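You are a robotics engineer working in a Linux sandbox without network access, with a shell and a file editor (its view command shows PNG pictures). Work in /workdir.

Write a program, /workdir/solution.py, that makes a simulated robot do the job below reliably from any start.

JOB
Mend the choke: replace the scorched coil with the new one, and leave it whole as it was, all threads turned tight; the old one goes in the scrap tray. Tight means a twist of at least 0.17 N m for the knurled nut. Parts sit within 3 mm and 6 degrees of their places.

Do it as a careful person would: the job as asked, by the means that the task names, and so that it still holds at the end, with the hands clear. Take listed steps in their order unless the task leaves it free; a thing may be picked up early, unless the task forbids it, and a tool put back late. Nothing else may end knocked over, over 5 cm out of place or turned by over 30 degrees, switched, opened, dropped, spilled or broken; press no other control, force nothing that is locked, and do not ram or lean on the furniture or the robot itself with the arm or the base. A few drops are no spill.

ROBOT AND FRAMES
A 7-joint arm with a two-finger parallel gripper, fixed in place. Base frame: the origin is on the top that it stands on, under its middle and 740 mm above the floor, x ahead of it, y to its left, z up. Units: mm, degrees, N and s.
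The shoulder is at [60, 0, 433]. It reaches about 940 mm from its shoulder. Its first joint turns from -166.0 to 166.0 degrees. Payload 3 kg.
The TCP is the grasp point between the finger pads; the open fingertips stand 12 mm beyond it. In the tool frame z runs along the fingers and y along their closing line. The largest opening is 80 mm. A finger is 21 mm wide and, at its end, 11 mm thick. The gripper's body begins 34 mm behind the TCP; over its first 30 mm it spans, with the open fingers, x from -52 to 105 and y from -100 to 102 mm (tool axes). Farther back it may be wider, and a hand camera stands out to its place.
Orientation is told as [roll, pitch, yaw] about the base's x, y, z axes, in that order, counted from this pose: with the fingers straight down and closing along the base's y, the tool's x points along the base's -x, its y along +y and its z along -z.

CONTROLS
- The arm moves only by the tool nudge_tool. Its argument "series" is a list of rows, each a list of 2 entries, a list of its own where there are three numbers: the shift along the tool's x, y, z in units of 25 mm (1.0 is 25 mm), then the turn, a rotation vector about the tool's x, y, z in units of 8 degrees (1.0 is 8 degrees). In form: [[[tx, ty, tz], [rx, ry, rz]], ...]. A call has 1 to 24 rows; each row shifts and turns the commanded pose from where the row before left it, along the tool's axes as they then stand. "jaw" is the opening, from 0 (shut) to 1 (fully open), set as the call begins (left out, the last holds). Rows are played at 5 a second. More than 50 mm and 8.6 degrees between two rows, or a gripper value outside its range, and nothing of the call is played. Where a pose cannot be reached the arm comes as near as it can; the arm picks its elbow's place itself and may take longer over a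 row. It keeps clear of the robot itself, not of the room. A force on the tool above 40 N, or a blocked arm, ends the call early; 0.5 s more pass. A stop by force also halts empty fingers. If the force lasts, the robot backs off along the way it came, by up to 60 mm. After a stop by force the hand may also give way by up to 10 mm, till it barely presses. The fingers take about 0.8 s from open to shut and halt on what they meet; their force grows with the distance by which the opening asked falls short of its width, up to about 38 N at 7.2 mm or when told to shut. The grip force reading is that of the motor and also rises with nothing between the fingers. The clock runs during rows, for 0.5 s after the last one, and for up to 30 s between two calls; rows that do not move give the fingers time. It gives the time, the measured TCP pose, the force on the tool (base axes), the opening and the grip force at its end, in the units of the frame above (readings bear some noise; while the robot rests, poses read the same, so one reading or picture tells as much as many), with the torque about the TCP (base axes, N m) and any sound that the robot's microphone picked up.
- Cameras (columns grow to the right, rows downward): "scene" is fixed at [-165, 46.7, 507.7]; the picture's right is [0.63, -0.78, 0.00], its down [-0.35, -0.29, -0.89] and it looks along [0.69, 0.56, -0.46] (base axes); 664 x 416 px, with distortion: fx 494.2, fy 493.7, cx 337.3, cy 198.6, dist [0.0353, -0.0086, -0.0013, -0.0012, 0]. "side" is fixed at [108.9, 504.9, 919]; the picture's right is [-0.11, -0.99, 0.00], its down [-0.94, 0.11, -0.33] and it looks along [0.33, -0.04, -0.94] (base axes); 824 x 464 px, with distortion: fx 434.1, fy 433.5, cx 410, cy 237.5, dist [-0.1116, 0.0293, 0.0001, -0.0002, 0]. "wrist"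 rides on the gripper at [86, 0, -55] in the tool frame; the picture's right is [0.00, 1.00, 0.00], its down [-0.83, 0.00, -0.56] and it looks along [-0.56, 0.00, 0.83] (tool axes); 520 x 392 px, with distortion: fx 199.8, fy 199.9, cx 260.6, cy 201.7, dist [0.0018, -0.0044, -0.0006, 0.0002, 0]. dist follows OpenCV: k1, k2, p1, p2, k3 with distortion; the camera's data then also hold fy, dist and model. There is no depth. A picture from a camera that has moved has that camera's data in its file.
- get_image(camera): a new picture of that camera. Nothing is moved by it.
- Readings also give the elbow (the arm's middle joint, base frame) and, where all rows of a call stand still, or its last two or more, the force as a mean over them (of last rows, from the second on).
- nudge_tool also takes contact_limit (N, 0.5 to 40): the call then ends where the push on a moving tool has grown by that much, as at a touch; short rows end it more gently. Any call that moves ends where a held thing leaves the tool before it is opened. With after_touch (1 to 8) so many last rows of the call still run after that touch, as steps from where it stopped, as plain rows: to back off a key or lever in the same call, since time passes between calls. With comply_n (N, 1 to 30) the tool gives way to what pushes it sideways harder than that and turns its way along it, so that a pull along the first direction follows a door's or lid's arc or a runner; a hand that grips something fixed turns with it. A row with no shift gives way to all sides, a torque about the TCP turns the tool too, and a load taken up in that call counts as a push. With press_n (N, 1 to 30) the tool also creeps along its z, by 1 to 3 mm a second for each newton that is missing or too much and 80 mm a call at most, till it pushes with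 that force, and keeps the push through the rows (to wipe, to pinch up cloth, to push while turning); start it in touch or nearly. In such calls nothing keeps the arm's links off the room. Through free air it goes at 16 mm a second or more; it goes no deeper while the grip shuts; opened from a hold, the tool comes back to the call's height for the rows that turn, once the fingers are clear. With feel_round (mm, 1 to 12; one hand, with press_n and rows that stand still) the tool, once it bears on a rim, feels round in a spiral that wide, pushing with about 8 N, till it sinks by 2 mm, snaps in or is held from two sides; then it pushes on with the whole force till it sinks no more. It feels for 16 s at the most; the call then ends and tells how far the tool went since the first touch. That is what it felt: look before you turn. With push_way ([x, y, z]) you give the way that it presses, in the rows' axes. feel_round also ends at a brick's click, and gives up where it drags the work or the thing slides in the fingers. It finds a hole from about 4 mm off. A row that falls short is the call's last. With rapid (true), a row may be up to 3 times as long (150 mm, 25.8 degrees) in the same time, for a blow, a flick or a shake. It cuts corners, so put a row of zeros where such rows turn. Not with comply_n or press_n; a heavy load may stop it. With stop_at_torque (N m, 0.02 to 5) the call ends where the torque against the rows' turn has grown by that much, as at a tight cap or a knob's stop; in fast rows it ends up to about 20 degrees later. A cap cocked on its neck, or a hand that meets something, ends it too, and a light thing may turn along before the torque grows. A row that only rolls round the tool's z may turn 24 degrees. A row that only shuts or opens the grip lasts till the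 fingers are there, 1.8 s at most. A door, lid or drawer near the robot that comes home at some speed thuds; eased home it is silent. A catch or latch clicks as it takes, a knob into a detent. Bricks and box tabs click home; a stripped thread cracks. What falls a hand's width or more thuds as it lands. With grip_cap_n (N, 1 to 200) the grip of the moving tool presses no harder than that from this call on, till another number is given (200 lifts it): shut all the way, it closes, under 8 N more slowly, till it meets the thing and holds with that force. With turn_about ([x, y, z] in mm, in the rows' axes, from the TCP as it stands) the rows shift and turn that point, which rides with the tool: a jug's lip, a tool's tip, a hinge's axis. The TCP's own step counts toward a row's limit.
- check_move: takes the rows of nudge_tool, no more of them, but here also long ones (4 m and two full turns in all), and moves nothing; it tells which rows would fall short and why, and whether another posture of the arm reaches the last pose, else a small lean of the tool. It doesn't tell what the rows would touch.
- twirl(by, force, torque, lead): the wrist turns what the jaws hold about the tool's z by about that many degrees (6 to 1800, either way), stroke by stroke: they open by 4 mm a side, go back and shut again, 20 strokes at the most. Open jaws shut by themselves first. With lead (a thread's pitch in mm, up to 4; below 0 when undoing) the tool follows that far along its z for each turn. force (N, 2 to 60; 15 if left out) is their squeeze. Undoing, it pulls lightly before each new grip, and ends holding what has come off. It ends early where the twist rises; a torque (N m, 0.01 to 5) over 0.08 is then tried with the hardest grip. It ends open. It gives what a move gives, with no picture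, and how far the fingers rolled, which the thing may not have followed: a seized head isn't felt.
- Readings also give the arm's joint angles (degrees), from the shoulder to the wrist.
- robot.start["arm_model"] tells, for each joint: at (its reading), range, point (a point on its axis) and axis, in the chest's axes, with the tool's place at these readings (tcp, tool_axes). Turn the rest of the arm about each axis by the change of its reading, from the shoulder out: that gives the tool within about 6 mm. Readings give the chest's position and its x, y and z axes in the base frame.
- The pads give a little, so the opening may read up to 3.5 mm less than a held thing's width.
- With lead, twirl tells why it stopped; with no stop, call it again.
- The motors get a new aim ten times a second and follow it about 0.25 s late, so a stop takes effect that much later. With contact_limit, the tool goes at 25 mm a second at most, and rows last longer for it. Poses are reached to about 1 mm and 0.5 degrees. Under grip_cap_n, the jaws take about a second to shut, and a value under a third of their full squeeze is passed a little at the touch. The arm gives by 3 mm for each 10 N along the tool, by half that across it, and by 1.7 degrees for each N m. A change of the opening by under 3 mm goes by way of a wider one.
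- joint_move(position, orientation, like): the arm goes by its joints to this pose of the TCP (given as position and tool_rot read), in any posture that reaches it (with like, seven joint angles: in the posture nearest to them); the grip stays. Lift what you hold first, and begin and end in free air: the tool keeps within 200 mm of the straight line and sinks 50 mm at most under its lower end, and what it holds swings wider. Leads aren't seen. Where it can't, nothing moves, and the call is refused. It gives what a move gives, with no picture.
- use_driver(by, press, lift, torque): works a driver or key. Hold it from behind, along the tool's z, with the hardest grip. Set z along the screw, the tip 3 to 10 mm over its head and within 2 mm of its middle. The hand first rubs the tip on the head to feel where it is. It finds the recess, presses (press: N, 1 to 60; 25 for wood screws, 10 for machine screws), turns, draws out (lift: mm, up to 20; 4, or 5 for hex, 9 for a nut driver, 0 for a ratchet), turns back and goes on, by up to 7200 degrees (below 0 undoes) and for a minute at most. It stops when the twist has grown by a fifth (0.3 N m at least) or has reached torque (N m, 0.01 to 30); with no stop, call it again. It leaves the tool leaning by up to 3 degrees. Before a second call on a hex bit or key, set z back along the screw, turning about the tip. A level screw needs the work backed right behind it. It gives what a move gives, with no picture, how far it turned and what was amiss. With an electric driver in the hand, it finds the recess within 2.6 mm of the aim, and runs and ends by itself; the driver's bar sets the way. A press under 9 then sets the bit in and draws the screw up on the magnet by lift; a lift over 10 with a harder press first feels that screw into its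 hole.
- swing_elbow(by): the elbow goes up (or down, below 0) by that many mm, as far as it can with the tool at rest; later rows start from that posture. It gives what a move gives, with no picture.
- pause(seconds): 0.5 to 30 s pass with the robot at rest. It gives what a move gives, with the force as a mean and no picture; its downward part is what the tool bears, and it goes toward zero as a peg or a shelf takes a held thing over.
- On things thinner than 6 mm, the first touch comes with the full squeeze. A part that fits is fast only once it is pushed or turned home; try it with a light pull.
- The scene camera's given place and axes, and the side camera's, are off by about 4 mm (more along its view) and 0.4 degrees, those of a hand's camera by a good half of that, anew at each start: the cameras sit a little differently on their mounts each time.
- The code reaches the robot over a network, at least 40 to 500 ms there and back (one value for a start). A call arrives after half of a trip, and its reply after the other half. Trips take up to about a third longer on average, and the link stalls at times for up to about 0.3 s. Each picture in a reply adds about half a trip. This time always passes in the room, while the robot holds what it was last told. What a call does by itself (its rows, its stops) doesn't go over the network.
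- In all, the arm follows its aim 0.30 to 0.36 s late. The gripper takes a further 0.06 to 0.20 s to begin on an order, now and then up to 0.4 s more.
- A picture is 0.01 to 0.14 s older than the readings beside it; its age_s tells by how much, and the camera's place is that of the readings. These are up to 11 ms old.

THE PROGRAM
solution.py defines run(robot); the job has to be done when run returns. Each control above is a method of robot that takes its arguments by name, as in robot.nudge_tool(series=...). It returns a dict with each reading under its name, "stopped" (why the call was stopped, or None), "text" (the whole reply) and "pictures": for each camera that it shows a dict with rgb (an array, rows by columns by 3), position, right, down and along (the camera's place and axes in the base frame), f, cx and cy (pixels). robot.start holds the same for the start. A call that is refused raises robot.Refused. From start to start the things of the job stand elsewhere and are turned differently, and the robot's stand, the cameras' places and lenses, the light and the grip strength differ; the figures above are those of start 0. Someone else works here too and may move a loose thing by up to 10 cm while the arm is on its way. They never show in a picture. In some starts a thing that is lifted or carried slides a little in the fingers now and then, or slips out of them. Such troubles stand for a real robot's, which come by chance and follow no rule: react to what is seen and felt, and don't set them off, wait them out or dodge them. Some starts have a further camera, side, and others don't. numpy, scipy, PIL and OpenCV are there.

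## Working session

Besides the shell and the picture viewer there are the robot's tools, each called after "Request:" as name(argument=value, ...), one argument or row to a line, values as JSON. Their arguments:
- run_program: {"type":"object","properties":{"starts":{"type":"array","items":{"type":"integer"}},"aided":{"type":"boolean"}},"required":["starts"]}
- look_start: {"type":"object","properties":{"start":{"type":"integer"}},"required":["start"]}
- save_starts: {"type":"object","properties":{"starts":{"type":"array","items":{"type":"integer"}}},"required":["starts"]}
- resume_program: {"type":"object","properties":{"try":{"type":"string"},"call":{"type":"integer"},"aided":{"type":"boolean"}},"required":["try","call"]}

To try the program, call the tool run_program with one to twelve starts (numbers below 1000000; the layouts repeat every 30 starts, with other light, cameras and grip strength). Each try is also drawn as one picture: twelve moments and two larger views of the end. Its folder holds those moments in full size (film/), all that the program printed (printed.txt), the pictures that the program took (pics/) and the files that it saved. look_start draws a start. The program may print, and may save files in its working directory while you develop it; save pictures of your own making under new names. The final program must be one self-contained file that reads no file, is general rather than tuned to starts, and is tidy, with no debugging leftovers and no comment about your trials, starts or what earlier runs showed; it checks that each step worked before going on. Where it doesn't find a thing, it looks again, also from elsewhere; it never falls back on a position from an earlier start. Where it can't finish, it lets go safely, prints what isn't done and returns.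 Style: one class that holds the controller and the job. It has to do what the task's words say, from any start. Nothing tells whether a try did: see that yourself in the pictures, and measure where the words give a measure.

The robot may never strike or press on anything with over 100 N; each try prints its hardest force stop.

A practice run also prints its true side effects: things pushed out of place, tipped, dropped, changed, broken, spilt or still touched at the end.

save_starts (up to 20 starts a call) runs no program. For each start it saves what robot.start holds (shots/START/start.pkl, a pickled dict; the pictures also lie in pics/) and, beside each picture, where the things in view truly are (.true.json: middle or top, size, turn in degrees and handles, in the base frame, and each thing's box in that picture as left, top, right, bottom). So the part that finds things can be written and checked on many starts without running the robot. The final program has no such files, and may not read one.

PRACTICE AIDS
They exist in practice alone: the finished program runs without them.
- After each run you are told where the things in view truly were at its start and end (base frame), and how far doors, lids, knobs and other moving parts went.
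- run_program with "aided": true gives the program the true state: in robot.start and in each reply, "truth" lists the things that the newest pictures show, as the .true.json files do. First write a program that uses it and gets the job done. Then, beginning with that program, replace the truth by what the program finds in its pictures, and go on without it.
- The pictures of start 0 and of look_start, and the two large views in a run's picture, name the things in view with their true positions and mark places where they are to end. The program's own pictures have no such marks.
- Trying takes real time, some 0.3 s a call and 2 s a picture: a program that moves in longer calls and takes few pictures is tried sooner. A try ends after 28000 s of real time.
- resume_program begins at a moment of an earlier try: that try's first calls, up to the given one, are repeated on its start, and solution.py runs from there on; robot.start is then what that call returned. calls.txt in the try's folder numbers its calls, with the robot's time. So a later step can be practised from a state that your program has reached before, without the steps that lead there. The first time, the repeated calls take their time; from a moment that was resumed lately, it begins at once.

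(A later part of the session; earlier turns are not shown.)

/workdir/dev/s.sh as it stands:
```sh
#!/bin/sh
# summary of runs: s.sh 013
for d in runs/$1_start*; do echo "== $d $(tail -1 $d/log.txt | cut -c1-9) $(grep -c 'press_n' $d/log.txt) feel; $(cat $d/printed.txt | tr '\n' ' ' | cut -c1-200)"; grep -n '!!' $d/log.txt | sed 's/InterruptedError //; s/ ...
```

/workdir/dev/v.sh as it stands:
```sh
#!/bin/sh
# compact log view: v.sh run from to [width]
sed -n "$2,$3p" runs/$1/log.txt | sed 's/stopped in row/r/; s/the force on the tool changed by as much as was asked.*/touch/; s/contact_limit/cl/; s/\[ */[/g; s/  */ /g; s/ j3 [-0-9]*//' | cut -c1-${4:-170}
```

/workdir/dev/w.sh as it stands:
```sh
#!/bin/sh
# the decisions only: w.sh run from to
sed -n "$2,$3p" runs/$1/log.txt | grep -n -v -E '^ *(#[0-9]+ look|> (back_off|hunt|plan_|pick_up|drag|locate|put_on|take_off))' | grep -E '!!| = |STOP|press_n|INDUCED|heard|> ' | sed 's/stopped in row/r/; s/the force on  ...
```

Request:
run_program(
  starts=[46,47,48,50,51,52,53,54,55,56],
)

```text
start 46: the program ran to its end; ended at 1214 s after 599 calls; force stops 0; side effects: none; picture: runs/028_start46/film.png
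truly, at the start (base frame, mm): choke core middle [644.0, 508.0, 57.0], turned -124.0 degrees; red choke coil middle [678.0, 558.0, 39.0], turned -124.0 degrees; spacer ring middle [678.0, 558.0, 62.0], turned -124.0 degrees; new coil middle [431.0, 401.0, 17.0], turned 175.0 degrees; spacer ring middle [644.0, 508.0, 62.0], turned -124.0 degrees; blue choke coil middle [610.0, 458.0, 39.0], turned -124.0 degrees; spacer ring middle [610.0, 458.0, 62.0], turned -124.0 degrees; iron yoke middle [644.0, 508.0, 74.0], turned -124.0 degrees; insulating bar middle [644.0, 508.0, 86.0], turned -124.0 degrees; clamp bar middle [644.0, 508.0, 96.0], turned -124.0 degrees; knurled nut middle [702.0, 592.0, 111.0], turned -124.0 degrees; knurled nut middle [587.0, 424.0, 111.0], turned -124.0 degrees; scorched coil middle [644.0, 508.0, 39.0], turned -124.0 degrees; scrap tray top [375.0, 219.0, 4.0], turned -163.0 degrees; scrap tray middle [375.0, 219.0, 15.0], turned -163.0 degrees
truly, at the end (base frame, mm): choke core middle [642.0, 505.0, 57.0], turned -125.0 degrees; red choke coil middle [675.0, 554.0, 39.0], turned -125.0 degrees; spacer ring middle [675.0, 554.0, 62.0], turned -125.0 degrees; new coil middle [641.0, 505.0, 39.0], turned 180.0 degrees; spacer ring middle [641.0, 505.0, 62.0], turned -124.0 degrees; blue choke coil middle [608.0, 456.0, 39.0], turned -125.0 degrees; spacer ring middle [608.0, 456.0, 62.0], turned -125.0 degrees; iron yoke middle [642.0, 506.0, 74.0], turned -125.0 degrees; insulating bar middle [642.0, 506.0, 86.0], turned -125.0 degrees; clamp bar middle [642.0, 505.0, 96.0], turned -125.0 degrees; knurled nut middle [700.0, 589.0, 111.0], turned -175.0 degrees; knurled nut middle [584.0, 421.0, 111.0], turned 84.0 degrees;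 scorched coil middle [373.0, 219.0, 21.0], turned -124.0 degrees; scrap tray top [375.0, 219.0, 4.0], turned -163.0 degrees; leaflet middle [821.0, 294.0, 133.0], turned -115.0 degrees
The choke is mended and the scorched coil is in the tray.

start 47: the program ran to its end; ended at 894 s after 430 calls; force stops 0; side effects: none; picture: runs/028_start47/film.png
truly, at the start (base frame, mm): choke core middle [590.0, 374.0, 57.0], turned -116.0 degrees; red choke coil middle [617.0, 428.0, 39.0], turned -116.0 degrees; spacer ring middle [617.0, 428.0, 62.0], turned -116.0 degrees; new coil middle [351.0, 460.0, 17.0], turned -96.0 degrees; spacer ring middle [590.0, 374.0, 62.0], turned -116.0 degrees; blue choke coil middle [564.0, 320.0, 39.0], turned -116.0 degrees; spacer ring middle [564.0, 320.0, 62.0], turned -116.0 degrees; iron yoke middle [590.0, 374.0, 74.0], turned -116.0 degrees; insulating bar middle [590.0, 374.0, 86.0], turned -116.0 degrees; clamp bar middle [590.0, 374.0, 96.0], turned -116.0 degrees; knurled nut middle [635.0, 466.0, 111.0], turned -116.0 degrees; knurled nut middle [545.0, 283.0, 111.0], turned -116.0 degrees; scorched coil middle [590.0, 374.0, 39.0], turned -116.0 degrees; scrap tray top [346.0, 246.0, 4.0], turned -151.0 degrees
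truly, at the end (base frame, mm): choke core middle [590.0, 374.0, 57.0], turned -116.0 degrees; red choke coil middle [616.0, 428.0, 39.0], turned -116.0 degrees; spacer ring middle [616.0, 428.0, 62.0], turned -116.0 degrees; new coil middle [590.0, 374.0, 39.0], turned -148.0 degrees; spacer ring middle [590.0, 374.0, 62.0], turned -116.0 degrees; blue choke coil middle [563.0, 321.0, 39.0], turned -116.0 degrees; spacer ring middle [563.0, 321.0, 62.0], turned -116.0 degrees; iron yoke middle [590.0, 375.0, 74.0], turned -116.0 degrees; insulating bar middle [589.0, 374.0, 86.0], turned -116.0 degrees; clamp bar middle [589.0, 374.0, 96.0], turned -116.0 degrees; knurled nut middle [635.0, 466.0, 111.0], turned 28.0 degrees; knurled nut middle [545.0, 283.0, 111.0], turned -158.0 degrees; scorched coil middle [344.0, 244.0, 21.0], turned -115.0 degrees; scrap tray top [346.0, 246.0, 4.0], turned -151.0 degrees; scrap tray middle [346.0, 246.0, 15.0], turned -151.0 degrees; leaflet middle [813.0, 220.0, 133.0], turned -138.0 degrees
The choke is mended and the scorched coil is in the tray.

start 48: the program ran to its end; ended at 840 s after 404 calls; force stops 0; side effects: none; picture: runs/028_start48/film.png
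truly, at the start (base frame, mm): choke core middle [589.0, 429.0, 57.0], turned -100.0 degrees; red choke coil middle [599.0, 488.0, 39.0], turned -100.0 degrees; spacer ring middle [599.0, 488.0, 62.0], turned -100.0 degrees; new coil middle [293.0, 370.0, 17.0], turned 114.0 degrees; spacer ring middle [589.0, 429.0, 62.0], turned -100.0 degrees; blue choke coil middle [578.0, 370.0, 39.0], turned -100.0 degrees; spacer ring middle [578.0, 370.0, 62.0], turned -100.0 degrees; iron yoke middle [589.0, 429.0, 74.0], turned -100.0 degrees; insulating bar middle [589.0, 429.0, 86.0], turned -100.0 degrees; clamp bar middle [589.0, 429.0, 96.0], turned -100.0 degrees; knurled nut middle [606.0, 529.0, 111.0], turned -100.0 degrees; knurled nut middle [571.0, 328.0, 111.0], turned -100.0 degrees; scorched coil middle [589.0, 429.0, 39.0], turned -100.0 degrees; scrap tray top [407.0, 282.0, 4.0], turned -124.0 degrees; scrap tray middle [407.0, 282.0, 15.0], turned -124.0 degrees
truly, at the end (base frame, mm): choke core middle [585.0, 429.0, 57.0], turned -98.0 degrees; red choke coil middle [593.0, 489.0, 39.0], turned -98.0 degrees; spacer ring middle [593.0, 489.0, 62.0], turned -98.0 degrees; new coil middle [585.0, 429.0, 39.0], turned 68.0 degrees; spacer ring middle [585.0, 429.0, 62.0], turned -97.0 degrees; blue choke coil middle [577.0, 370.0, 39.0], turned -98.0 degrees; spacer ring middle [577.0, 370.0, 62.0], turned -98.0 degrees; iron yoke middle [585.0, 429.0, 74.0], turned -98.0 degrees; insulating bar middle [586.0, 430.0, 86.0], turned -98.0 degrees; clamp bar middle [586.0, 430.0, 96.0], turned -98.0 degrees; knurled nut middle [599.0, 530.0, 111.0], turned 70.0 degrees; knurled nut middle [571.0, 328.0, 111.0], turned 109.0 degrees; scorched coil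 middle [410.0, 281.0, 21.0], turned -100.0 degrees; scrap tray top [407.0, 282.0, 4.0], turned -124.0 degrees; leaflet middle [799.0, 251.0, 133.0], turned -146.0 degrees; scrap tray middle [407.0, 282.0, 15.0], turned -124.0 degrees
The choke is mended and the scorched coil is in the tray.

start 50: the program ran to its end; ended at 1128 s after 498 calls; force stops 0; side effects: none; picture: runs/028_start50/film.png
truly, at the start (base frame, mm): choke core middle [593.0, 497.0, 57.0], turned -111.0 degrees; red choke coil middle [615.0, 553.0, 39.0], turned -111.0 degrees; spacer ring middle [615.0, 553.0, 62.0], turned -111.0 degrees; new coil middle [317.0, 393.0, 17.0], turned 84.0 degrees; spacer ring middle [593.0, 497.0, 62.0], turned -111.0 degrees; blue choke coil middle [571.0, 441.0, 39.0], turned -111.0 degrees; spacer ring middle [571.0, 441.0, 62.0], turned -111.0 degrees; iron yoke middle [593.0, 497.0, 74.0], turned -111.0 degrees; insulating bar middle [593.0, 497.0, 86.0], turned -111.0 degrees; clamp bar middle [593.0, 497.0, 96.0], turned -111.0 degrees; knurled nut middle [630.0, 592.0, 111.0], turned -111.0 degrees; knurled nut middle [555.0, 402.0, 111.0], turned -111.0 degrees; scorched coil middle [593.0, 497.0, 39.0], turned -111.0 degrees; scrap tray top [433.0, 288.0, 4.0], turned -171.0 degrees
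truly, at the end (base frame, mm): choke core middle [588.0, 498.0, 57.0], turned -112.0 degrees; red choke coil middle [610.0, 554.0, 39.0], turned -112.0 degrees; spacer ring middle [610.0, 554.0, 62.0], turned -112.0 degrees; new coil middle [588.0, 499.0, 39.0], turned 136.0 degrees; spacer ring middle [589.0, 498.0, 62.0], turned -113.0 degrees; blue choke coil middle [566.0, 442.0, 39.0], turned -112.0 degrees; spacer ring middle [566.0, 442.0, 62.0], turned -112.0 degrees; iron yoke middle [589.0, 498.0, 74.0], turned -112.0 degrees; insulating bar middle [589.0, 498.0, 86.0], turned -112.0 degrees; clamp bar middle [589.0, 498.0, 96.0], turned 68.0 degrees; knurled nut middle [626.0, 593.0, 111.0], turned 83.0 degrees; knurled nut middle [551.0, 403.0, 111.0], turned 95.0 degrees; scorched coil middle [435.0, 286.0, 21.0], turned -112.0 degrees; scrap tray top [433.0, 288.0, 4.0], turned -171.0 degrees; scrap tray middle [433.0, 288.0, 15.0], turned -171.0 degrees; leaflet middle [790.0, 221.0, 133.0], turned -117.0 degrees
The choke is mended and the scorched coil is in the tray.

start 51: the program ran to its end; ended at 996 s after 423 calls; force stops 0; side effects: none; picture: runs/028_start51/film.png
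truly, at the start (base frame, mm): choke core middle [557.0, 432.0, 57.0], turned -148.0 degrees; red choke coil middle [608.0, 463.0, 39.0], turned -148.0 degrees; spacer ring middle [608.0, 463.0, 62.0], turned -148.0 degrees; new coil middle [388.0, 455.0, 17.0], turned -112.0 degrees; spacer ring middle [557.0, 432.0, 62.0], turned -148.0 degrees; blue choke coil middle [506.0, 400.0, 39.0], turned -148.0 degrees; spacer ring middle [506.0, 400.0, 62.0], turned -148.0 degrees; iron yoke middle [557.0, 432.0, 74.0], turned -148.0 degrees; insulating bar middle [557.0, 432.0, 86.0], turned -148.0 degrees; clamp bar middle [557.0, 432.0, 96.0], turned -148.0 degrees; knurled nut middle [643.0, 485.0, 111.0], turned -148.0 degrees; knurled nut middle [470.0, 378.0, 111.0], turned -148.0 degrees; scorched coil middle [557.0, 432.0, 39.0], turned -148.0 degrees; scrap tray top [406.0, 248.0, 4.0], turned -147.0 degrees; leaflet middle [698.0, 212.0, 133.0], turned -143.0 degrees; scrap tray middle [406.0, 248.0, 15.0], turned -147.0 degrees
truly, at the end (base frame, mm): choke core middle [557.0, 431.0, 57.0], turned -149.0 degrees; red choke coil middle [608.0, 462.0, 39.0], turned -148.0 degrees; spacer ring middle [608.0, 462.0, 62.0], turned -148.0 degrees; new coil middle [557.0, 431.0, 39.0], turned -129.0 degrees; spacer ring middle [558.0, 431.0, 62.0], turned -147.0 degrees; blue choke coil middle [506.0, 400.0, 39.0], turned -148.0 degrees; spacer ring middle [506.0, 400.0, 62.0], turned -148.0 degrees; iron yoke middle [558.0, 431.0, 74.0], turned -149.0 degrees; insulating bar middle [558.0, 431.0, 86.0], turned -149.0 degrees; clamp bar middle [558.0, 431.0, 96.0], turned -149.0 degrees; knurled nut middle [644.0, 484.0, 111.0], turned 94.0 degrees; knurled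 nut middle [470.0, 378.0, 111.0], turned 53.0 degrees; scorched coil middle [410.0, 245.0, 21.0], turned -103.0 degrees; scrap tray top [406.0, 248.0, 4.0], turned -147.0 degrees; scrap tray middle [406.0, 248.0, 15.0], turned -147.0 degrees; leaflet middle [698.0, 212.0, 133.0], turned -143.0 degrees
The choke is mended and the scorched coil is in the tray.

start 52: the program ran to its end; ended at 923 s after 455 calls; force stops 0; side effects: none; picture: runs/028_start52/film.png
truly, at the start (base frame, mm): choke core middle [603.0, 462.0, 57.0], turned -100.0 degrees; red choke coil middle [613.0, 521.0, 39.0], turned -100.0 degrees; spacer ring middle [613.0, 521.0, 62.0], turned -100.0 degrees; new coil middle [280.0, 389.0, 17.0], turned 125.0 degrees; spacer ring middle [603.0, 462.0, 62.0], turned -100.0 degrees; blue choke coil middle [592.0, 403.0, 39.0], turned -100.0 degrees; spacer ring middle [592.0, 403.0, 62.0], turned -100.0 degrees; iron yoke middle [603.0, 462.0, 74.0], turned -100.0 degrees; insulating bar middle [603.0, 462.0, 86.0], turned -100.0 degrees; clamp bar middle [603.0, 462.0, 96.0], turned -100.0 degrees; knurled nut middle [621.0, 562.0, 111.0], turned -100.0 degrees; knurled nut middle [584.0, 361.0, 111.0], turned -100.0 degrees; scorched coil middle [603.0, 462.0, 39.0], turned -100.0 degrees; scrap tray top [402.0, 273.0, 4.0], turned -90.0 degrees; scrap tray middle [402.0, 273.0, 15.0], turned -90.0 degrees
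truly, at the end (base frame, mm): choke core middle [599.0, 461.0, 57.0], turned -97.0 degrees; red choke coil middle [606.0, 520.0, 39.0], turned -97.0 degrees; spacer ring middle [606.0, 520.0, 62.0], turned -97.0 degrees; new coil middle [598.0, 461.0, 39.0], turned 75.0 degrees; spacer ring middle [599.0, 461.0, 62.0], turned -96.0 degrees; blue choke coil middle [592.0, 401.0, 39.0], turned -97.0 degrees; spacer ring middle [592.0, 401.0, 62.0], turned -97.0 degrees; iron yoke middle [599.0, 461.0, 74.0], turned -97.0 degrees; insulating bar middle [599.0, 461.0, 86.0], turned -97.0 degrees; clamp bar middle [599.0, 461.0, 96.0], turned -97.0 degrees; knurled nut middle [611.0, 562.0, 111.0], turned 95.0 degrees; knurled nut middle [586.0, 360.0, 111.0], turned 105.0 degrees; scorched coil middle [403.0, 271.0, 21.0], turned -101.0 degrees; scrap tray top [402.0, 273.0, 4.0], turned -90.0 degrees; leaflet middle [672.0, 195.0, 133.0], turned -133.0 degrees; scrap tray middle [402.0, 273.0, 15.0], turned -90.0 degrees
The choke is mended and the scorched coil is in the tray.

start 53: the program ran to its end; ended at 915 s after 453 calls; force stops 0; side effects: none; picture: runs/028_start53/film.png
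truly, at the start (base frame, mm): choke core middle [551.0, 529.0, 57.0], turned -173.0 degrees; red choke coil middle [610.0, 537.0, 39.0], turned -173.0 degrees; spacer ring middle [610.0, 537.0, 62.0], turned -173.0 degrees; new coil middle [506.0, 323.0, 17.0], turned -68.0 degrees; spacer ring middle [551.0, 529.0, 62.0], turned -173.0 degrees; blue choke coil middle [491.0, 522.0, 39.0], turned -173.0 degrees; spacer ring middle [491.0, 522.0, 62.0], turned -173.0 degrees; iron yoke middle [551.0, 529.0, 74.0], turned -173.0 degrees; insulating bar middle [551.0, 529.0, 86.0], turned -173.0 degrees; clamp bar middle [551.0, 529.0, 96.0], turned -173.0 degrees; knurled nut middle [652.0, 542.0, 111.0], turned -173.0 degrees; knurled nut middle [450.0, 517.0, 111.0], turned -173.0 degrees; scorched coil middle [551.0, 529.0, 39.0], turned -173.0 degrees; scrap tray top [358.0, 211.0, 4.0], turned -58.0 degrees; scrap tray middle [358.0, 211.0, 15.0], turned -58.0 degrees
truly, at the end (base frame, mm): choke core middle [548.0, 527.0, 57.0], turned -173.0 degrees; red choke coil middle [608.0, 534.0, 39.0], turned -173.0 degrees; spacer ring middle [608.0, 534.0, 62.0], turned -173.0 degrees; new coil middle [548.0, 526.0, 39.0], turned -102.0 degrees; spacer ring middle [549.0, 527.0, 62.0], turned -173.0 degrees; blue choke coil middle [489.0, 519.0, 39.0], turned -173.0 degrees; spacer ring middle [489.0, 519.0, 62.0], turned -173.0 degrees; iron yoke middle [548.0, 527.0, 74.0], turned -173.0 degrees; insulating bar middle [548.0, 526.0, 86.0], turned -173.0 degrees; clamp bar middle [549.0, 528.0, 96.0], turned -173.0 degrees; knurled nut middle [650.0, 539.0, 111.0], turned 17.0 degrees; knurled nut middle [447.0, 514.0, 111.0], turned 24.0 degrees; scorched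 coil middle [359.0, 209.0, 21.0], turned -173.0 degrees; scrap tray top [358.0, 211.0, 4.0], turned -58.0 degrees; leaflet middle [721.0, 239.0, 133.0], turned -125.0 degrees
The choke is mended and the scorched coil is in the tray.

start 54: the program ran to its end; ended at 1623 s after 730 calls; force stops 0; side effects: none; picture: runs/028_start54/film.png
truly, at the start (base frame, mm): choke core middle [579.0, 463.0, 57.0], turned -134.0 degrees; red choke coil middle [621.0, 506.0, 39.0], turned -134.0 degrees; spacer ring middle [621.0, 506.0, 62.0], turned -134.0 degrees; new coil middle [364.0, 409.0, 17.0], turned 28.0 degrees; spacer ring middle [579.0, 463.0, 62.0], turned -134.0 degrees; blue choke coil middle [537.0, 420.0, 39.0], turned -134.0 degrees; spacer ring middle [537.0, 420.0, 62.0], turned -134.0 degrees; iron yoke middle [579.0, 463.0, 74.0], turned -134.0 degrees; insulating bar middle [579.0, 463.0, 86.0], turned -134.0 degrees; clamp bar middle [579.0, 463.0, 96.0], turned -134.0 degrees; knurled nut middle [650.0, 536.0, 111.0], turned -134.0 degrees; knurled nut middle [508.0, 390.0, 111.0], turned -134.0 degrees; scorched coil middle [579.0, 463.0, 39.0], turned -134.0 degrees; scrap tray top [427.0, 217.0, 4.0], turned -135.0 degrees; scrap tray middle [427.0, 217.0, 15.0], turned -135.0 degrees
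truly, at the end (base frame, mm): choke core middle [575.0, 460.0, 57.0], turned -135.0 degrees; red choke coil middle [617.0, 502.0, 39.0], turned -135.0 degrees; spacer ring middle [617.0, 502.0, 62.0], turned -135.0 degrees; new coil middle [575.0, 460.0, 39.0], turned 67.0 degrees; spacer ring middle [576.0, 460.0, 62.0], turned -135.0 degrees; blue choke coil middle [533.0, 418.0, 39.0], turned -135.0 degrees; spacer ring middle [533.0, 418.0, 62.0], turned -135.0 degrees; iron yoke middle [576.0, 459.0, 74.0], turned -135.0 degrees; insulating bar middle [576.0, 459.0, 86.0], turned -135.0 degrees; clamp bar middle [576.0, 459.0, 96.0], turned -135.0 degrees; knurled nut middle [647.0, 532.0, 111.0], turned 89.0 degrees; knurled nut middle [503.0, 388.0, 111.0], turned 71.0 degrees; scorched coil middle [427.0, 217.0, 21.0], turned -134.0 degrees; scrap tray top [427.0, 216.0, 4.0], turned -135.0 degrees; leaflet middle [829.0, 360.0, 133.0], turned -137.0 degrees; scrap tray middle [427.0, 216.0, 15.0], turned -135.0 degrees
The choke is mended and the scorched coil is in the tray.

start 55: the program ran to its end; ended at 813 s after 386 calls; force stops 0; side effects: none; picture: runs/028_start55/film.png
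truly, at the start (base frame, mm): choke core middle [561.0, 490.0, 57.0], turned 166.0 degrees; red choke coil middle [619.0, 475.0, 39.0], turned 166.0 degrees; spacer ring middle [619.0, 475.0, 62.0], turned 166.0 degrees; new coil middle [284.0, 288.0, 17.0], turned 9.0 degrees; spacer ring middle [561.0, 490.0, 62.0], turned 165.0 degrees; blue choke coil middle [502.0, 505.0, 39.0], turned 166.0 degrees; spacer ring middle [502.0, 505.0, 62.0], turned 166.0 degrees; iron yoke middle [561.0, 490.0, 74.0], turned 166.0 degrees; insulating bar middle [561.0, 490.0, 86.0], turned 166.0 degrees; clamp bar middle [561.0, 490.0, 96.0], turned 166.0 degrees; knurled nut middle [659.0, 464.0, 111.0], turned 166.0 degrees; knurled nut middle [462.0, 515.0, 111.0], turned 166.0 degrees; scorched coil middle [561.0, 490.0, 39.0], turned 166.0 degrees; scrap tray top [442.0, 350.0, 4.0], turned -145.0 degrees; scrap tray middle [442.0, 350.0, 15.0], turned -145.0 degrees
truly, at the end (base frame, mm): choke core middle [561.0, 489.0, 57.0], turned 165.0 degrees; red choke coil middle [619.0, 474.0, 39.0], turned 165.0 degrees; spacer ring middle [619.0, 474.0, 62.0], turned 165.0 degrees; new coil middle [561.0, 489.0, 39.0], turned -27.0 degrees; spacer ring middle [561.0, 490.0, 62.0], turned 165.0 degrees; blue choke coil middle [503.0, 505.0, 39.0], turned 165.0 degrees; spacer ring middle [503.0, 505.0, 62.0], turned 165.0 degrees; iron yoke middle [561.0, 488.0, 74.0], turned 165.0 degrees; insulating bar middle [560.0, 490.0, 86.0], turned 165.0 degrees; clamp bar middle [562.0, 489.0, 96.0], turned 165.0 degrees; knurled nut middle [659.0, 463.0, 111.0], turned 8.0 degrees; knurled nut middle [462.0, 515.0, 111.0], turned 7.0 degrees; scorched coil middle [446.0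, 350.0, 21.0], turned 166.0 degrees; scrap tray top [442.0, 350.0, 4.0], turned -145.0 degrees; leaflet middle [779.0, 214.0, 133.0], turned -130.0 degrees; scrap tray middle [442.0, 350.0, 15.0], turned -145.0 degrees
The choke is mended and the scorched coil is in the tray.

start 56: the program ran to its end; ended at 887 s after 444 calls; force stops 0; side effects: none; picture: runs/028_start56/film.png
truly, at the start (base frame, mm): choke core middle [546.0, 435.0, 57.0], turned -100.0 degrees; red choke coil middle [556.0, 494.0, 39.0], turned -100.0 degrees; spacer ring middle [556.0, 494.0, 62.0], turned -100.0 degrees; new coil middle [250.0, 317.0, 17.0], turned -180.0 degrees; spacer ring middle [546.0, 435.0, 62.0], turned -100.0 degrees; blue choke coil middle [536.0, 376.0, 39.0], turned -100.0 degrees; spacer ring middle [536.0, 376.0, 62.0], turned -100.0 degrees; iron yoke middle [546.0, 435.0, 74.0], turned -100.0 degrees; insulating bar middle [546.0, 435.0, 86.0], turned -100.0 degrees; clamp bar middle [546.0, 435.0, 96.0], turned -100.0 degrees; knurled nut middle [564.0, 535.0, 111.0], turned -100.0 degrees; knurled nut middle [529.0, 334.0, 111.0], turned -100.0 degrees; scorched coil middle [546.0, 435.0, 39.0], turned -100.0 degrees; scrap tray top [416.0, 208.0, 4.0], turned -121.0 degrees; scrap tray middle [416.0, 208.0, 15.0], turned -121.0 degrees
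truly, at the end (base frame, mm): choke core middle [546.0, 435.0, 57.0], turned -100.0 degrees; red choke coil middle [556.0, 494.0, 39.0], turned -100.0 degrees; spacer ring middle [556.0, 494.0, 62.0], turned -100.0 degrees; new coil middle [546.0, 436.0, 39.0], turned 130.0 degrees; spacer ring middle [546.0, 435.0, 62.0], turned -99.0 degrees; blue choke coil middle [536.0, 376.0, 39.0], turned -100.0 degrees; spacer ring middle [536.0, 376.0, 62.0], turned -100.0 degrees; iron yoke middle [546.0, 434.0, 74.0], turned -100.0 degrees; insulating bar middle [545.0, 434.0, 86.0], turned -100.0 degrees; clamp bar middle [545.0, 434.0, 96.0], turned -100.0 degrees; knurled nut middle [563.0, 535.0, 111.0], turned 97.0 degrees; knurled nut middle [529.0, 334.0, 111.0], turned 35.0 degrees; scorched coil middle [418.0, 205.0, 21.0], turned -99.0 degrees; scrap tray top [416.0, 208.0, 4.0], turned -121.0 degrees; scrap tray middle [416.0, 208.0, 15.0], turned -121.0 degrees; leaflet middle [795.0, 292.0, 133.0], turned -138.0 degrees
The choke is mended and the scorched coil is in the tray.
```

```bash
cd /workdir; dev/s.sh 028 14 | sed 's/The choke is mended.*/OK/'; grep -h MEM runs/028_start54/log.txt runs/028_start55/log.txt | tr -s ' ' | tr '\n' ';'; for d in runs/028*; do grep MEM $d/log.txt | tail -1; done | tr -s ' ' | tr '\n' ';'; mkdir -p dev/old5 && cp dev/p*.py dev/old5/
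```

```text
== runs/028_start46 cpu 237.5 3 feel; OK
203: !! the iron yoke slipped out of the fingers
252: !! the fingers cannot get round the iron yoke
384: !! the fingers did not close on the spacer ring
575: !! the knurled nut slipped out of the fingers
625: !! the knurled nut needs a new grip
672: !! the knurled nut needs a new grip
== runs/028_start47 cpu 49.22 1 feel; OK
== runs/028_start48 cpu 51.30 4 feel; OK
462: !! the choke was not where it had been
== runs/028_start50 cpu 149.9 1 feel; OK
381: !! the fingers came down on something at the clamp bar
438: !! the clamp bar needs a new grip
693: !! the arm was stopped on its way
== runs/028_start51 cpu 75.33 1 feel; OK
419: !! the nut has not caught its thread
== runs/028_start52 cpu 64.19 3 feel; OK
486: !! the choke was not where it had been
== runs/028_start53 cpu 59.34 3 feel; OK
638: !! the arm was stopped on its way
== runs/028_start54 cpu 549.3 2 feel; OK
227: !! the scorched coil slipped out of the fingers
517: !! the scorched coil is caught
706: !! the insulating bar is not on its seat
808: !! the knurled nut slipped out of the fingers
996: !! the arm was stopped on its way
== runs/028_start55 cpu 49.20 1 feel; OK
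== runs/028_start56 cpu 94.03 1 feel; OK
373: !! the knurled nut slipped out of the fingers
410: !! the knurled nut needs a new grip
447: !! the knurled nut needs a new grip
 MEM 127 first_bearing; MEM 180 search_choke; MEM 259 locate; MEM 341 locate; MEM 371 locate; MEM 126 first_bearing; MEM 179 search_choke; MEM 356 locate; MEM 180 search_choke; MEM 180 search_choke; MEM 465 locate; MEM 227 locate; MEM 180 search_choke; MEM 179 search_choke; MEM 371 locate; MEM 179 search_choke; MEM 227 locate;
```

View /workdir/runs/028_start54/film.png

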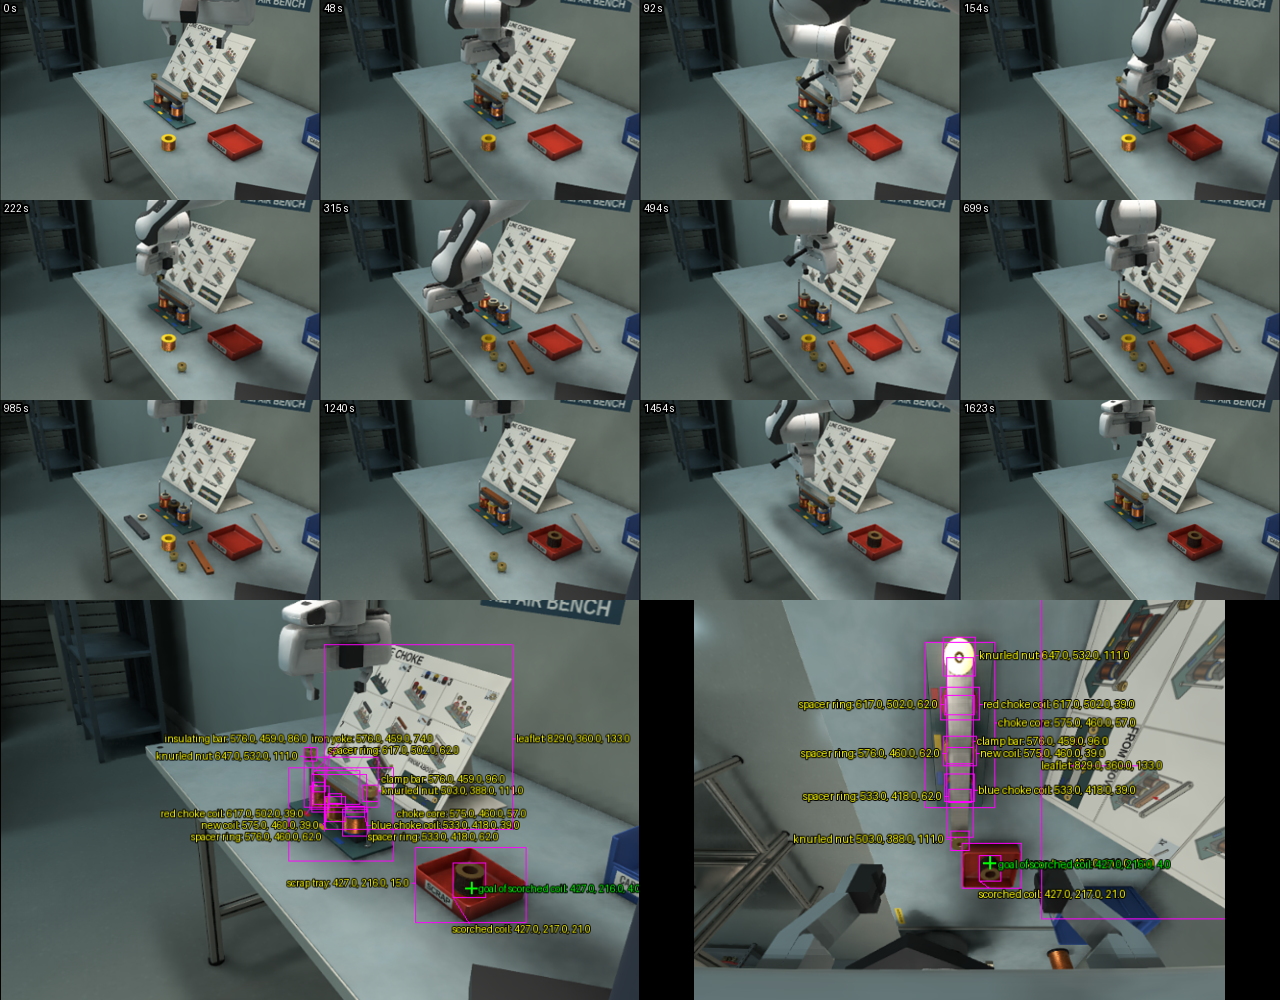

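```bash
cd /workdir && dev/v.sh 028_start54 218 229 150| grep -v look; dev/w.sh 028_start54 228 580 190 | grep -v -E '> see|= True <|> search'; echo; dev/w.sh 028_start54 690 730 170;  dev/w.sh 028_start54 795 850 170
```

```text
 #144 341s n4 [510.2 539.2 160.3] -24.9 e [-0.8 -1. 0.3] [0. -0. 0.] F [-0.4 0.1 1. ] T-0.02 op 46.5 
 #145 343s n5 [551.2 437.5 159.5] 10.2 e [-0.8 0.9 -0.5] [0.2 0. 0.1] F [-1. 0.1 -0.3] T-0.02 op 57.4 jaw=0.72 
 > search_choke [view] [552. 436.6 0. ] 125
 = <[551.3 436.9 0. ] 45.3> [(0.68, 1133), (0.68, 1133), (0.4, 963), (0.42, 716)]
 #147 349s n23 [552.1 437.3 57.2] 10.2 e [0.1 0.7 -0.8] [0.1 0. 0. ] F [0.4 -0.5 0.3] T-0.01 op 57.4 cl=5 
 #148 351s n2 [552.1 437.3 57.3] 10.2 e [0.1 0.7 -0.7] [0.1 0. 0. ] F [0.3 -0.3 0.1] T-0.03 op 42.7 jaw=0.00 
 #149 354s n11 [551.9 436.9 109.6] 10.2 e [-0.1 0.3 -1.4] [0.1 0. 0. ] F [0.5 -0.6 -1.5] T0.02 op 42.7 cl=20 
 #150 356s n11 [494.1 334.8 159.2] 10.1 e [67.3 119.2 41.9] [0.4 -0.2 -0.1] F [0.9 -0.3 -0.1] T0.02 op 0.1 STOP r 7: the held thing left the tool; the
 !! InterruptedError the scorched coil slipped out of the fingers
> back_off
 #151 358s n2 [495.3 336.8 159.6] 10.1 e [1.2 2. 0.4] [-0. -0. 0.1] F [0.1 0.1 -0.1] T0.02 op 40.0 jaw=0.50 
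4:> scrap scorched coil
20: = [(0.47, [556.0, 438.0, 23.0], 6), (0.28, [357.0, 416.0, 25.0], 98), (0.25, [416.0, 288.0, 47.0], 95)]
33: = [(0.35, [566.0, 447.0, 20.0], 28), (0.35, [535.0, 427.0, 16.0], 31), (0.33, [566.0, 446.0, 21.0], 27)]
48: = [(0.67, [554.0, 438.0, 19.0], 2), (0.54, [550.0, 442.0, 17.0], 9), (0.31, [435.0, 256.0, 23.0], 78)]
61: = [(0.35, [568.0, 447.0, 19.0], 30), (0.34, [535.0, 425.0, 17.0], 32), (0.33, [563.0, 419.0, 16.0], 32)]
74: = [(0.33, [567.0, 445.0, 21.0], 27), (0.33, [563.0, 420.0, 17.0], 31), (0.32, [537.0, 426.0, 19.0], 29)]
87: = [(0.31, [409.0, 282.0, 45.0], 97), (0.31, [411.0, 284.0, 44.0], 97), (0.31, [382.0, 253.0, 40.0], 94)]
101: = [(0.64, [553.0, 437.0, 21.0], 1), (0.31, [509.0, 264.0, 20.0], 73), (0.29, [479.0, 295.0, 21.0], 72)]
114: = [(0.34, [542.0, 420.0, 16.0], 30), (0.33, [560.0, 452.0, 19.0], 27), (0.33, [568.0, 447.0, 19.0], 31)]
127: = [(0.25, [467.0, 207.0, 24.0], 87), (0.21, [481.0, 291.0, 23.0], 80)]
140: = [(0.29, [455.0, 269.0, 22.0], 86), (0.27, [444.0, 281.0, 39.0], 82), (0.21, [498.0, 276.0, 44.0], 86)]
154: = [(0.68, [555.0, 438.0, 19.0], 2), (0.57, [554.0, 439.0, 17.0], 4), (0.29, [437.0, 257.0, 24.0], 80)]
167: = [(0.32, [543.0, 421.0, 19.0], 30), (0.32, [582.0, 470.0, 24.0], 68), (0.31, [543.0, 420.0, 19.0], 30)]
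180: = [(0.36, [569.0, 448.0, 16.0], 31), (0.34, [561.0, 453.0, 19.0], 30), (0.33, [567.0, 447.0, 20.0], 29)]
193: = [(0.32, [402.0, 224.0, 44.0], 85), (0.3, [406.0, 279.0, 44.0], 96), (0.29, [412.0, 284.0, 42.0], 95)]
208: = [(0.33, [419.0, 278.0, 17.0], 58), (0.31, [383.0, 314.0, 36.0], 96)]
221: = [(0.29, [410.0, 280.0, 53.0], 99), (0.27, [416.0, 259.0, 32.0], 82), (0.25, [443.0, 281.0, 54.0], 97)]
234: = []
249: = [(0.28, [461.0, 211.0, 20.0], 84), (0.37, [593.0, -81.0, 33.0], 90)]
262: = [(0.28, [468.0, 226.0, 26.0], 77)]
275: = []
276: = astray [-18.9 -4.5 16.9] 30 
280: = <[430. 440. 0.] -14.9>
281: = (array([546.2, 427.4, 40.2]), 45, array([7.5, 14.2, -0. ]), 'square', 70, 44, 0)
288: #386 939s n6 [544.9 427.7 44.3] 45.8 e [-1.3 0.3 -20.9] F [0.2 -6.1 3.7] T0.05 op 42.1 cl=15 STOP r 4: touch
290: !! the scorched coil is caught
294:> scrap scorched coil
309: = [(0.38, [544.0, 430.0, 21.0], 15), (0.33, [567.0, 443.0, 19.0], 29), (0.32, [568.0, 443.0, 19.0], 29)]
322: = [(0.64, [553.0, 434.0, 19.0], 1), (0.64, [553.0, 434.0, 19.0], 1), (0.34, [490.0, 284.0, 21.0], 64)]
335: = [(0.41, [558.0, 436.0, 20.0], 9), (0.36, [535.0, 424.0, 16.0], 31), (0.32, [584.0, 468.0, 25.0], 70)]
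336: = astray [4. -4.8 21.4] 9 
339: = (array([552.8, 434.5, 57. ]), 225, array([-4.4, 7.7, -0. ]), 'usual', 7, 44, 0)
349: #431 1067s n16 [426.9 216.5 42. ] 210.4 e [-0.1 0.7 10. ] F [-0.5 0. -1.4] T0.00 op 41.7 cl=3.00 STOP r 13: touch
353:> study_choke

5: > insert
9: #505 1192s n7 [552.2 434.5 94.2] 44.9 e [0.5 0.3 7.9] F [0. -0.2 -0.1] T0.00 op 20.9 cl=6 STOP r 6: touch
10: > is_down
11: = True []
15: > on_seat insulating bar [view]
16: = False [(0.7, 154), '88/53/33']
17: !! the insulating bar is not on its seat
36: = [(0.66, [552.0, 434.0, 81.0], 2), (0.41, [525.0, 406.0, 81.0], 2), (0.32, [551.0, 471.0, 20.0], 99)]
37: = seat [0. -0.4 82.4] 2 
41: = (array([541.2, 123. , 13.5]), 195, array([0., 0., -0.]), 'usual', 0, 24, 0)
1: = (array([309.9, 380.5, 15.5]), 229, array([0., 0., -0.]), 'usual', 0, 24, 0)
7: > see knurled nut [view] [309.9 380.5 0. ] 130
8: = True <[310. 381. 0.] -130.9> [(0.74, 74), '122/99/53', (0.36, 76), '95/88/67', (0.24, 74), '69/78/63', (0.12, 73), '92/100/97', (0.15, 74), '74/83/80', (0.12, 73), '
12: > insert
13: #575 1370s n14 [439.2 432. 110.3] 235.1 e [-184.9 -74. -29.1] F [1. -0.3 -1.2] T-0.02 op 0.0 STOP r 9: the held thing left the tool; the commanded pose is now the mea
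14: !! the knurled nut slipped out of the fingers
32: = [(0.56, [347.0, 393.0, -1.0], 2)]
45: = [(0.58, [348.0, 393.0, -1.0], 2)]
46: = bench [-173.7 113.9 0. ] 0 
49: = (array([348.5, 392.9, 15.5]), 235, array([0., 0., -0.]), 'usual', 0, 24, 0)
52: > see knurled nut [view] [348.5 392.9 0. ] 130
53: = True <[347.8 393.4 0. ] 9.8> [(0.68, 73), '113/93/52', (0.36, 74), '104/93/63', (0.12, 74), '91/100/97', (0.16, 73), '76/85/82', (0.23, 73), '72/79/56', (0.09, 73),
```

```bash
cd /workdir && dev/v.sh 028_start50 686 694 150| grep -v look; dev/v.sh 028_start53 631 639 150| grep -v look;  dev/v.sh 028_start54 989 997 150| grep -v look; echo; dev/v.sh 028_start51 394 450 150| grep -v look
```

```text
 #467 1075s n2 [528.6 477.5 123. ] 68.2 e [0.4 -0.2 -1. ] [-0.1 0.2 0. ] F [0.9 0.3 -0.4] T-0.01 op 43.5 
 #468 1078s n7 [528.2 477.8 94. ] 68.2 e [0. 0.1 -0. ] [-0.1 0.2 0. ] F [0. 0. 0.] T0.02 op 43.5 cl=6 
 #469 1080s n2 [528.8 477.8 94.7] 68.2 e [0.6 0.1 0.7] [-0.1 0. 0. ] F [0.1 -0.1 0.3] T-0.06 op 23.7 jaw=0.00 
 #470 1084s n15 [588.8 496.3 95.6] 68.5 e [-7.9 -2. -9.4] [-0.8 1.1 0.3] F [-15.3 -5.8 -9.1] T0.06 op 23.7 
 #471 1085s n1 [588.9 496.4 95.6] 68.5 e [0.1 0.1 1.6] [0.1 -0. 0. ] F [-15.8 -5.2 -8. ] T0.05 op 23.7 
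 #472 1087s n2 [586.8 497.2 94.8] 68.5 e [-2. 0.9 0.8] [0. -0.5 0. ] F [-0. 0.1 0.1] T0.02 op 43.7 jaw=0.55 
 #473 1089s n2 [597.2 497.4 169.8] 68.5 e [8.4 1.1 9.8] [1. -1.1 0. ] F [1. 0.2 1. ] T-0.06 op 43.7 
 !! InterruptedError the arm was stopped on its way
> back_off
 #442 897s n2 [524.5 494.6 123.6] 187.0 e [0.8 0.2 -0.4] [-0.1 0.2 -0. ] F [-0.2 -0.1 -0.2] T-0.01 op 44.0 
 #443 899s n7 [522.6 495.3 93.4] 187.0 e [-1.1 0.9 -0.6] [-0.1 0.2 -0. ] F [0.4 0.3 -0.1] T0.05 op 44.0 cl=6 
 #444 900s n2 [522.9 494.3 93.3] 187.0 e [-0.8 -0.1 -0.7] [-0.3 0.2 -0.1] F [-0.5 -2.4 0.9] T0.10 op 23.9 jaw=0.00 
 #445 904s n12 [547.6 527.5 93.5] 187.1 e [-5.8 -5. -11.5] [-0.6 0.6 0.1] F [-6.5 -8.1 -18.6] T-0.08 op 23.8 
 #446 905s n1 [547.6 527.7 93.6] 187.1 e [-0. 0.2 -0.4] [-0.1 -0.1 0. ] F [-8.3 -9. -18.7] T-0.14 op 23.8 
 #447 907s n2 [547.6 527.4 93.4] 187.1 e [-0. -0.1 -0.6] [0. -0.1 0.1] F [0.1 -0.4 -0.4] T-0.01 op 43.8 jaw=0.55 
 #448 909s n2 [553.5 531.6 169.7] 187.2 e [5.9 4.1 9.7] [0.3 -0.8 0.1] F [-0.3 0.4 0.2] T0.02 op 43.8 
 !! InterruptedError the arm was stopped on its way
> back_off
 #719 1606s n2 [551.4 434.8 124.4] 224.8 e [-0.5 0.3 0.4] [-0.1 0. -0. ] F [-0.4 -1. 0.2] T0.03 op 43.2 
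 #720 1608s n7 [551.7 434.4 94.8] 224.8 e [-0.2 -0.1 0.8] [-0.1 0. -0. ] F [0.2 1.4 -0.7] T0.00 op 43.2 cl=6 
 #721 1610s n2 [552.1 434.1 94.7] 224.8 e [0.2 -0.4 0.7] [-0.1 0. -0. ] F [0.6 -0.7 0.1] T0.03 op 23.7 jaw=0.00 
 #722 1613s n11 [576.8 460.7 94.5] 224.9 e [-5.2 -5.2 -10.5] [-0.6 0.6 0.1] F [-8. -7.2 -14.9] T-0.02 op 23.9 
 #723 1614s n1 [576.9 460.8 94.5] 224.9 e [0.1 0.1 0.5] [0.1 -0.1 -0. ] F [-9.4 -10.1 -11.8] T0.00 op 23.5 
 #724 1616s n2 [576.9 460.8 94.4] 224.9 e [0.1 0.1 0.4] [0.1 -0.1 -0. ] F [-0.1 -0.3 -0.1] T-0.02 op 43.5 jaw=0.55 
 #725 1617s n2 [581.3 464. 171. ] 224.9 e [4.5 3.3 11. ] [0.7 -0.4 -0. ] F [0. 0.2 0. ] T-0.04 op 43.5 
 !! InterruptedError the arm was stopped on its way
> back_off

 #252 614s n2 [219.3 352. 15.9] 241.8 e [0.1 0.5 0.4] [-0.1 -0.2 0.2] F [-0.1 -0.1 0.3] T-0.01 op 24.1 jaw=0.00 
 #253 616s n5 [219.4 351.3 41.6] 241.8 e [0.2 -0.2 1.1] [-0.1 -0.2 0.2] F [-0.8 0.6 -0.8] T0.00 op 24.1 cl=15 
 > insert
 #254 620s n18 [642.5 486.7 140.1] 241.8 e [-1.1 0.8 -0.8] [-0.1 -0.2 0.2] F [-0.5 -0.1 0.2] T0.00 op 24.1 
 #255 621s n1 [643.6 486.7 139.1] 241.8 e [0. 0.8 0.2] [0.1 0.3 -0.3] F [0.5 0.9 -0.2] T0.00 op 24.1 
 #256 624s n12 [643.4 486. 125.5] 241.8 e [-0.2 0.1 0.6] [0.1 0.2 -0.1] F [-0.3 -1. -0.3] T0.01 op 24.1 cl=2 
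 #257 626s n7 [643.5 486. 122.8] 241.7 e [-0.1 0.1 7.9] [0.1 0.2 -0.1] F [0.1 -1.2 0.3] T0.02 op 24.1 cl=6 STOP r 5: touch
 > is_down
 = True []
 > turn_nut knurled nut 5.70
 #258 630s n15 [642.7 486.1 122.1] -58.3 e [-0.8 0.1 0.1] [-0.1 -0. 0.3] F [-2.5 2.5 0.4] T0.05 op 24.1 jaw=0 
 #259 634s n14 [644.1 485.9 121.1] 241.7 e [0.6 -0.1 -0.9] [-0.1 0. 0.3] F [-0.1 0.1 -0.2] T-0.02 op 35.9 jaw=0.45 
 #260 639s n15 [642.3 486.4 120.5] -58.3 e [-1.2 0.4 -0.6] [0.1 -0.1 -0.3] F [-4.4 0.7 -0.3] T0.04 op 23.8 jaw=0 
 #261 643s n14 [643.7 486. 121.1] 241.7 e [0.2 0. -0. ] [-0.1 -0.3 0.3] F [0.6 0.6 0.2] T0.02 op 36.0 jaw=0.45 
 #262 647s n15 [642.7 486.1 120. ] -58.3 e [-0.8 0.1 -0.3] [0.1 -0.1 -0. ] F [-4.7 -0.4 0.3] T0.02 op 24.0 jaw=0 
 #263 652s n14 [644.8 486.2 120.6] 241.7 e [1.3 0.2 0.3] [-0.2 -0.2 0.4] F [-0.4 0.5 -0.1] T0.00 op 36.1 jaw=0.45 
 #264 656s n15 [642.4 486.8 119.8] -58.3 e [-1.1 0.8 0.3] [0.2 -0.1 0.1] F [-4.1 0.1 0. ] T0.04 op 24.1 jaw=0 
 #265 660s n14 [643.9 486. 119.5] 241.7 e [0.4 0. 0. ] [-0.1 -0. 0.3] F [-0.7 0.1 0. ] T-0.03 op 35.9 jaw=0.45 
 #266 665s n15 [642.6 486.4 118.7] -58.3 e [-0.9 0.4 0.1] [0.1 -0.2 0.1] F [-7.2 -2.8 1.2] T0.01 op 24.0 jaw=0 
 #267 670s n14 [643.9 486.1 118.5] 241.7 e [0.4 0.1 -0.1] [-0. -0.1 0.4] F [-0.2 -0.1 0.6] T0.02 op 35.8 jaw=0.45 
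 #268 674s n15 [642.6 486.3 117.8] -58.3 e [-0.9 0.3 -0. ] [0.1 -0.1 -0. ] F [-7.3 -3.7 1.3] T0.00 op 24.1 jaw=0 
 #269 678s n14 [643.9 485.9 118. ] 241.7 e [0.4 -0.1 0.2] [0.1 -0.5 0.5] F [0.4 -0.1 0. ] T0.01 op 36.0 jaw=0.45 
 #270 682s n13 [642.5 485.7 117.7] -10.3 e [-1. -0.3 0.6] [-0.1 -0.1 -0.2] F [-10.3 -7.6 2.7] T0.02 op 24.0 jaw=0 
 #271 684s n2 [642.6 485.7 117.7] -10.3 e [-0.9 -0.3 -3.4] [-0.1 -0.1 -0.3] F [-5.8 -1.3 -3. ] T-0.02 op 24.0 
 #272 685s n3 [642.6 485.7 117.7] -10.3 e [-0.9 -0.3 -3.4] [-0.1 0. -0.3] F [-4.7 -1.3 -3.2] T-0.01 op 24.0 
 !! InterruptedError the nut has not caught its thread
> back_off
 #273 687s n2 [644.7 487.8 169.6] -10.5 e [1.2 1.8 4.6] [0.2 -0.5 -0.2] F [-0.4 -0.6 0.2] T0.00 op 0.0 STOP r 2: the held thing left the tool; the com
> put_on knurled nut
 > hunt knurled nut
 #274 689s n5 [640.1 485. 165.2] -45.1 e [0.1 0. 0.2] [0.1 -0. 0.1] F [0.6 -0.1 0.2] T-0.02 op 79.8 jaw=1 
 #276 691s n4 [640.1 485.1 164.7] 44.9 e [0. 0.1 -0.5] [-0.3 -0.1 0.2] F [-0.6 0.6 0.4] T0.01 op 79.8 
 #277 692s n1 [640.1 485.2 164.7] 44.9 e [0.1 0.2 -0.3] [-0.1 -0.1 -0. ] F [-0.3 0.1 -0.5] T-0.02 op 79.8 jaw=1 
 #279 694s n4 [640.3 484.7 165.4] 134.9 e [0.3 -0.4 0.5] [-0.1 0. 0.1] F [1. -0.4 0.6] T-0.01 op 79.8 
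 #280 695s n1 [640.2 484.9 165.5] 134.9 e [0.2 -0.1 0.5] [-0.1 -0.1 -0.1] F [0.1 0.3 0.4] T0.02 op 79.8 jaw=1 
 #282 697s n4 [640. 484.4 164.7] 224.9 e [-0.1 -0.6 -0.5] [0. -0.1 0.1] F [-0.3 -0.5 0.6] T0.00 op 79.8 
 #283 698s n1 [640.1 484.5 164.8] 224.9 e [0.1 -0.5 -0.2] [-0. -0.1 -0.1] F [0. 0.6 0.5] T0.02 op 79.8 jaw=1 
 > locate knurled nut [view,view,view,view] [644.7 487.8 168.1] 140
 MEM 227 locate
 = [(0.44, [645.0, 484.0, 102.0], 1), (0.24, [540.0, 473.0, 26.0], 101)]
 = seat [102.6 -2.6 102.5] 1 
 > unscrew knurled nut
 #285 725s n12 [640. 484.7 165. ] -58.1 e [-0. -0.2 0. ] [0. 0.2 -0.2] F [-0.2 0.4 0. ] T-0.05 op 79.8 
 #286 726s n1 [642.9 486.1 159.8] -58.2 e [-0.4 0.6 -0.2] [0.1 0.1 0. ] F [-0.7 1.1 -0.1] T0.00 op 38.5 jaw=0.48 
 > search_choke [view] [556.6 431.7 0. ] 125
 = <[557.1 430.8 0. ] 31.1> [(0.49, 1058), (0.43, 1049), (0.14, 964), (0.18, 961)]
 #288 731s n10 [644. 485.2 116.5] -58.2 e [0.7 -0.3 -0.3] [0.1 0.1 0. ] F [-0.7 0. -0.3] T-0.02 op 38.5 cl=5 
 #289 732s n2 [643.7 485. 116.4] -58.2 e [0.4 -0.5 -0.4] [0. 0.1 0. ] F [-0.9 -0.8 0.5] T0.02 op 23.9 jaw=0.00 
 #290 736s n15 [645.1 485.1 117.3] 241.8 e [1.8 -0.4 -0.3] [0.1 -0.2 -0.1] F [4.3 1.7 0.4] T-0.01 op 23.9 jaw=0 
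 #291 741s n14 [642.7 485.4 117.5] -58.2 e [-0.6 -0.1 -0.1] [-0.1 0.2 -0.1] F [0. 0.6 -0.6] T0.01 op 35.8 jaw=0.45 
 #292 745s n15 [644.9 484.7 118.5] 241.8 e [1.6 -0.8 0. ] [0.1 -0.2 0.3] F [3. 0.4 -0.7] T-0.01 op 23.8 jaw=0 
 #293 749s n14 [643.6 486.3 118.3] -58.2 e [0.3 0.8 -0.2] [0.2 0. -0.2] F [1. 0. -0.1] T-0.01 op 36.7 jaw=0.45 
```

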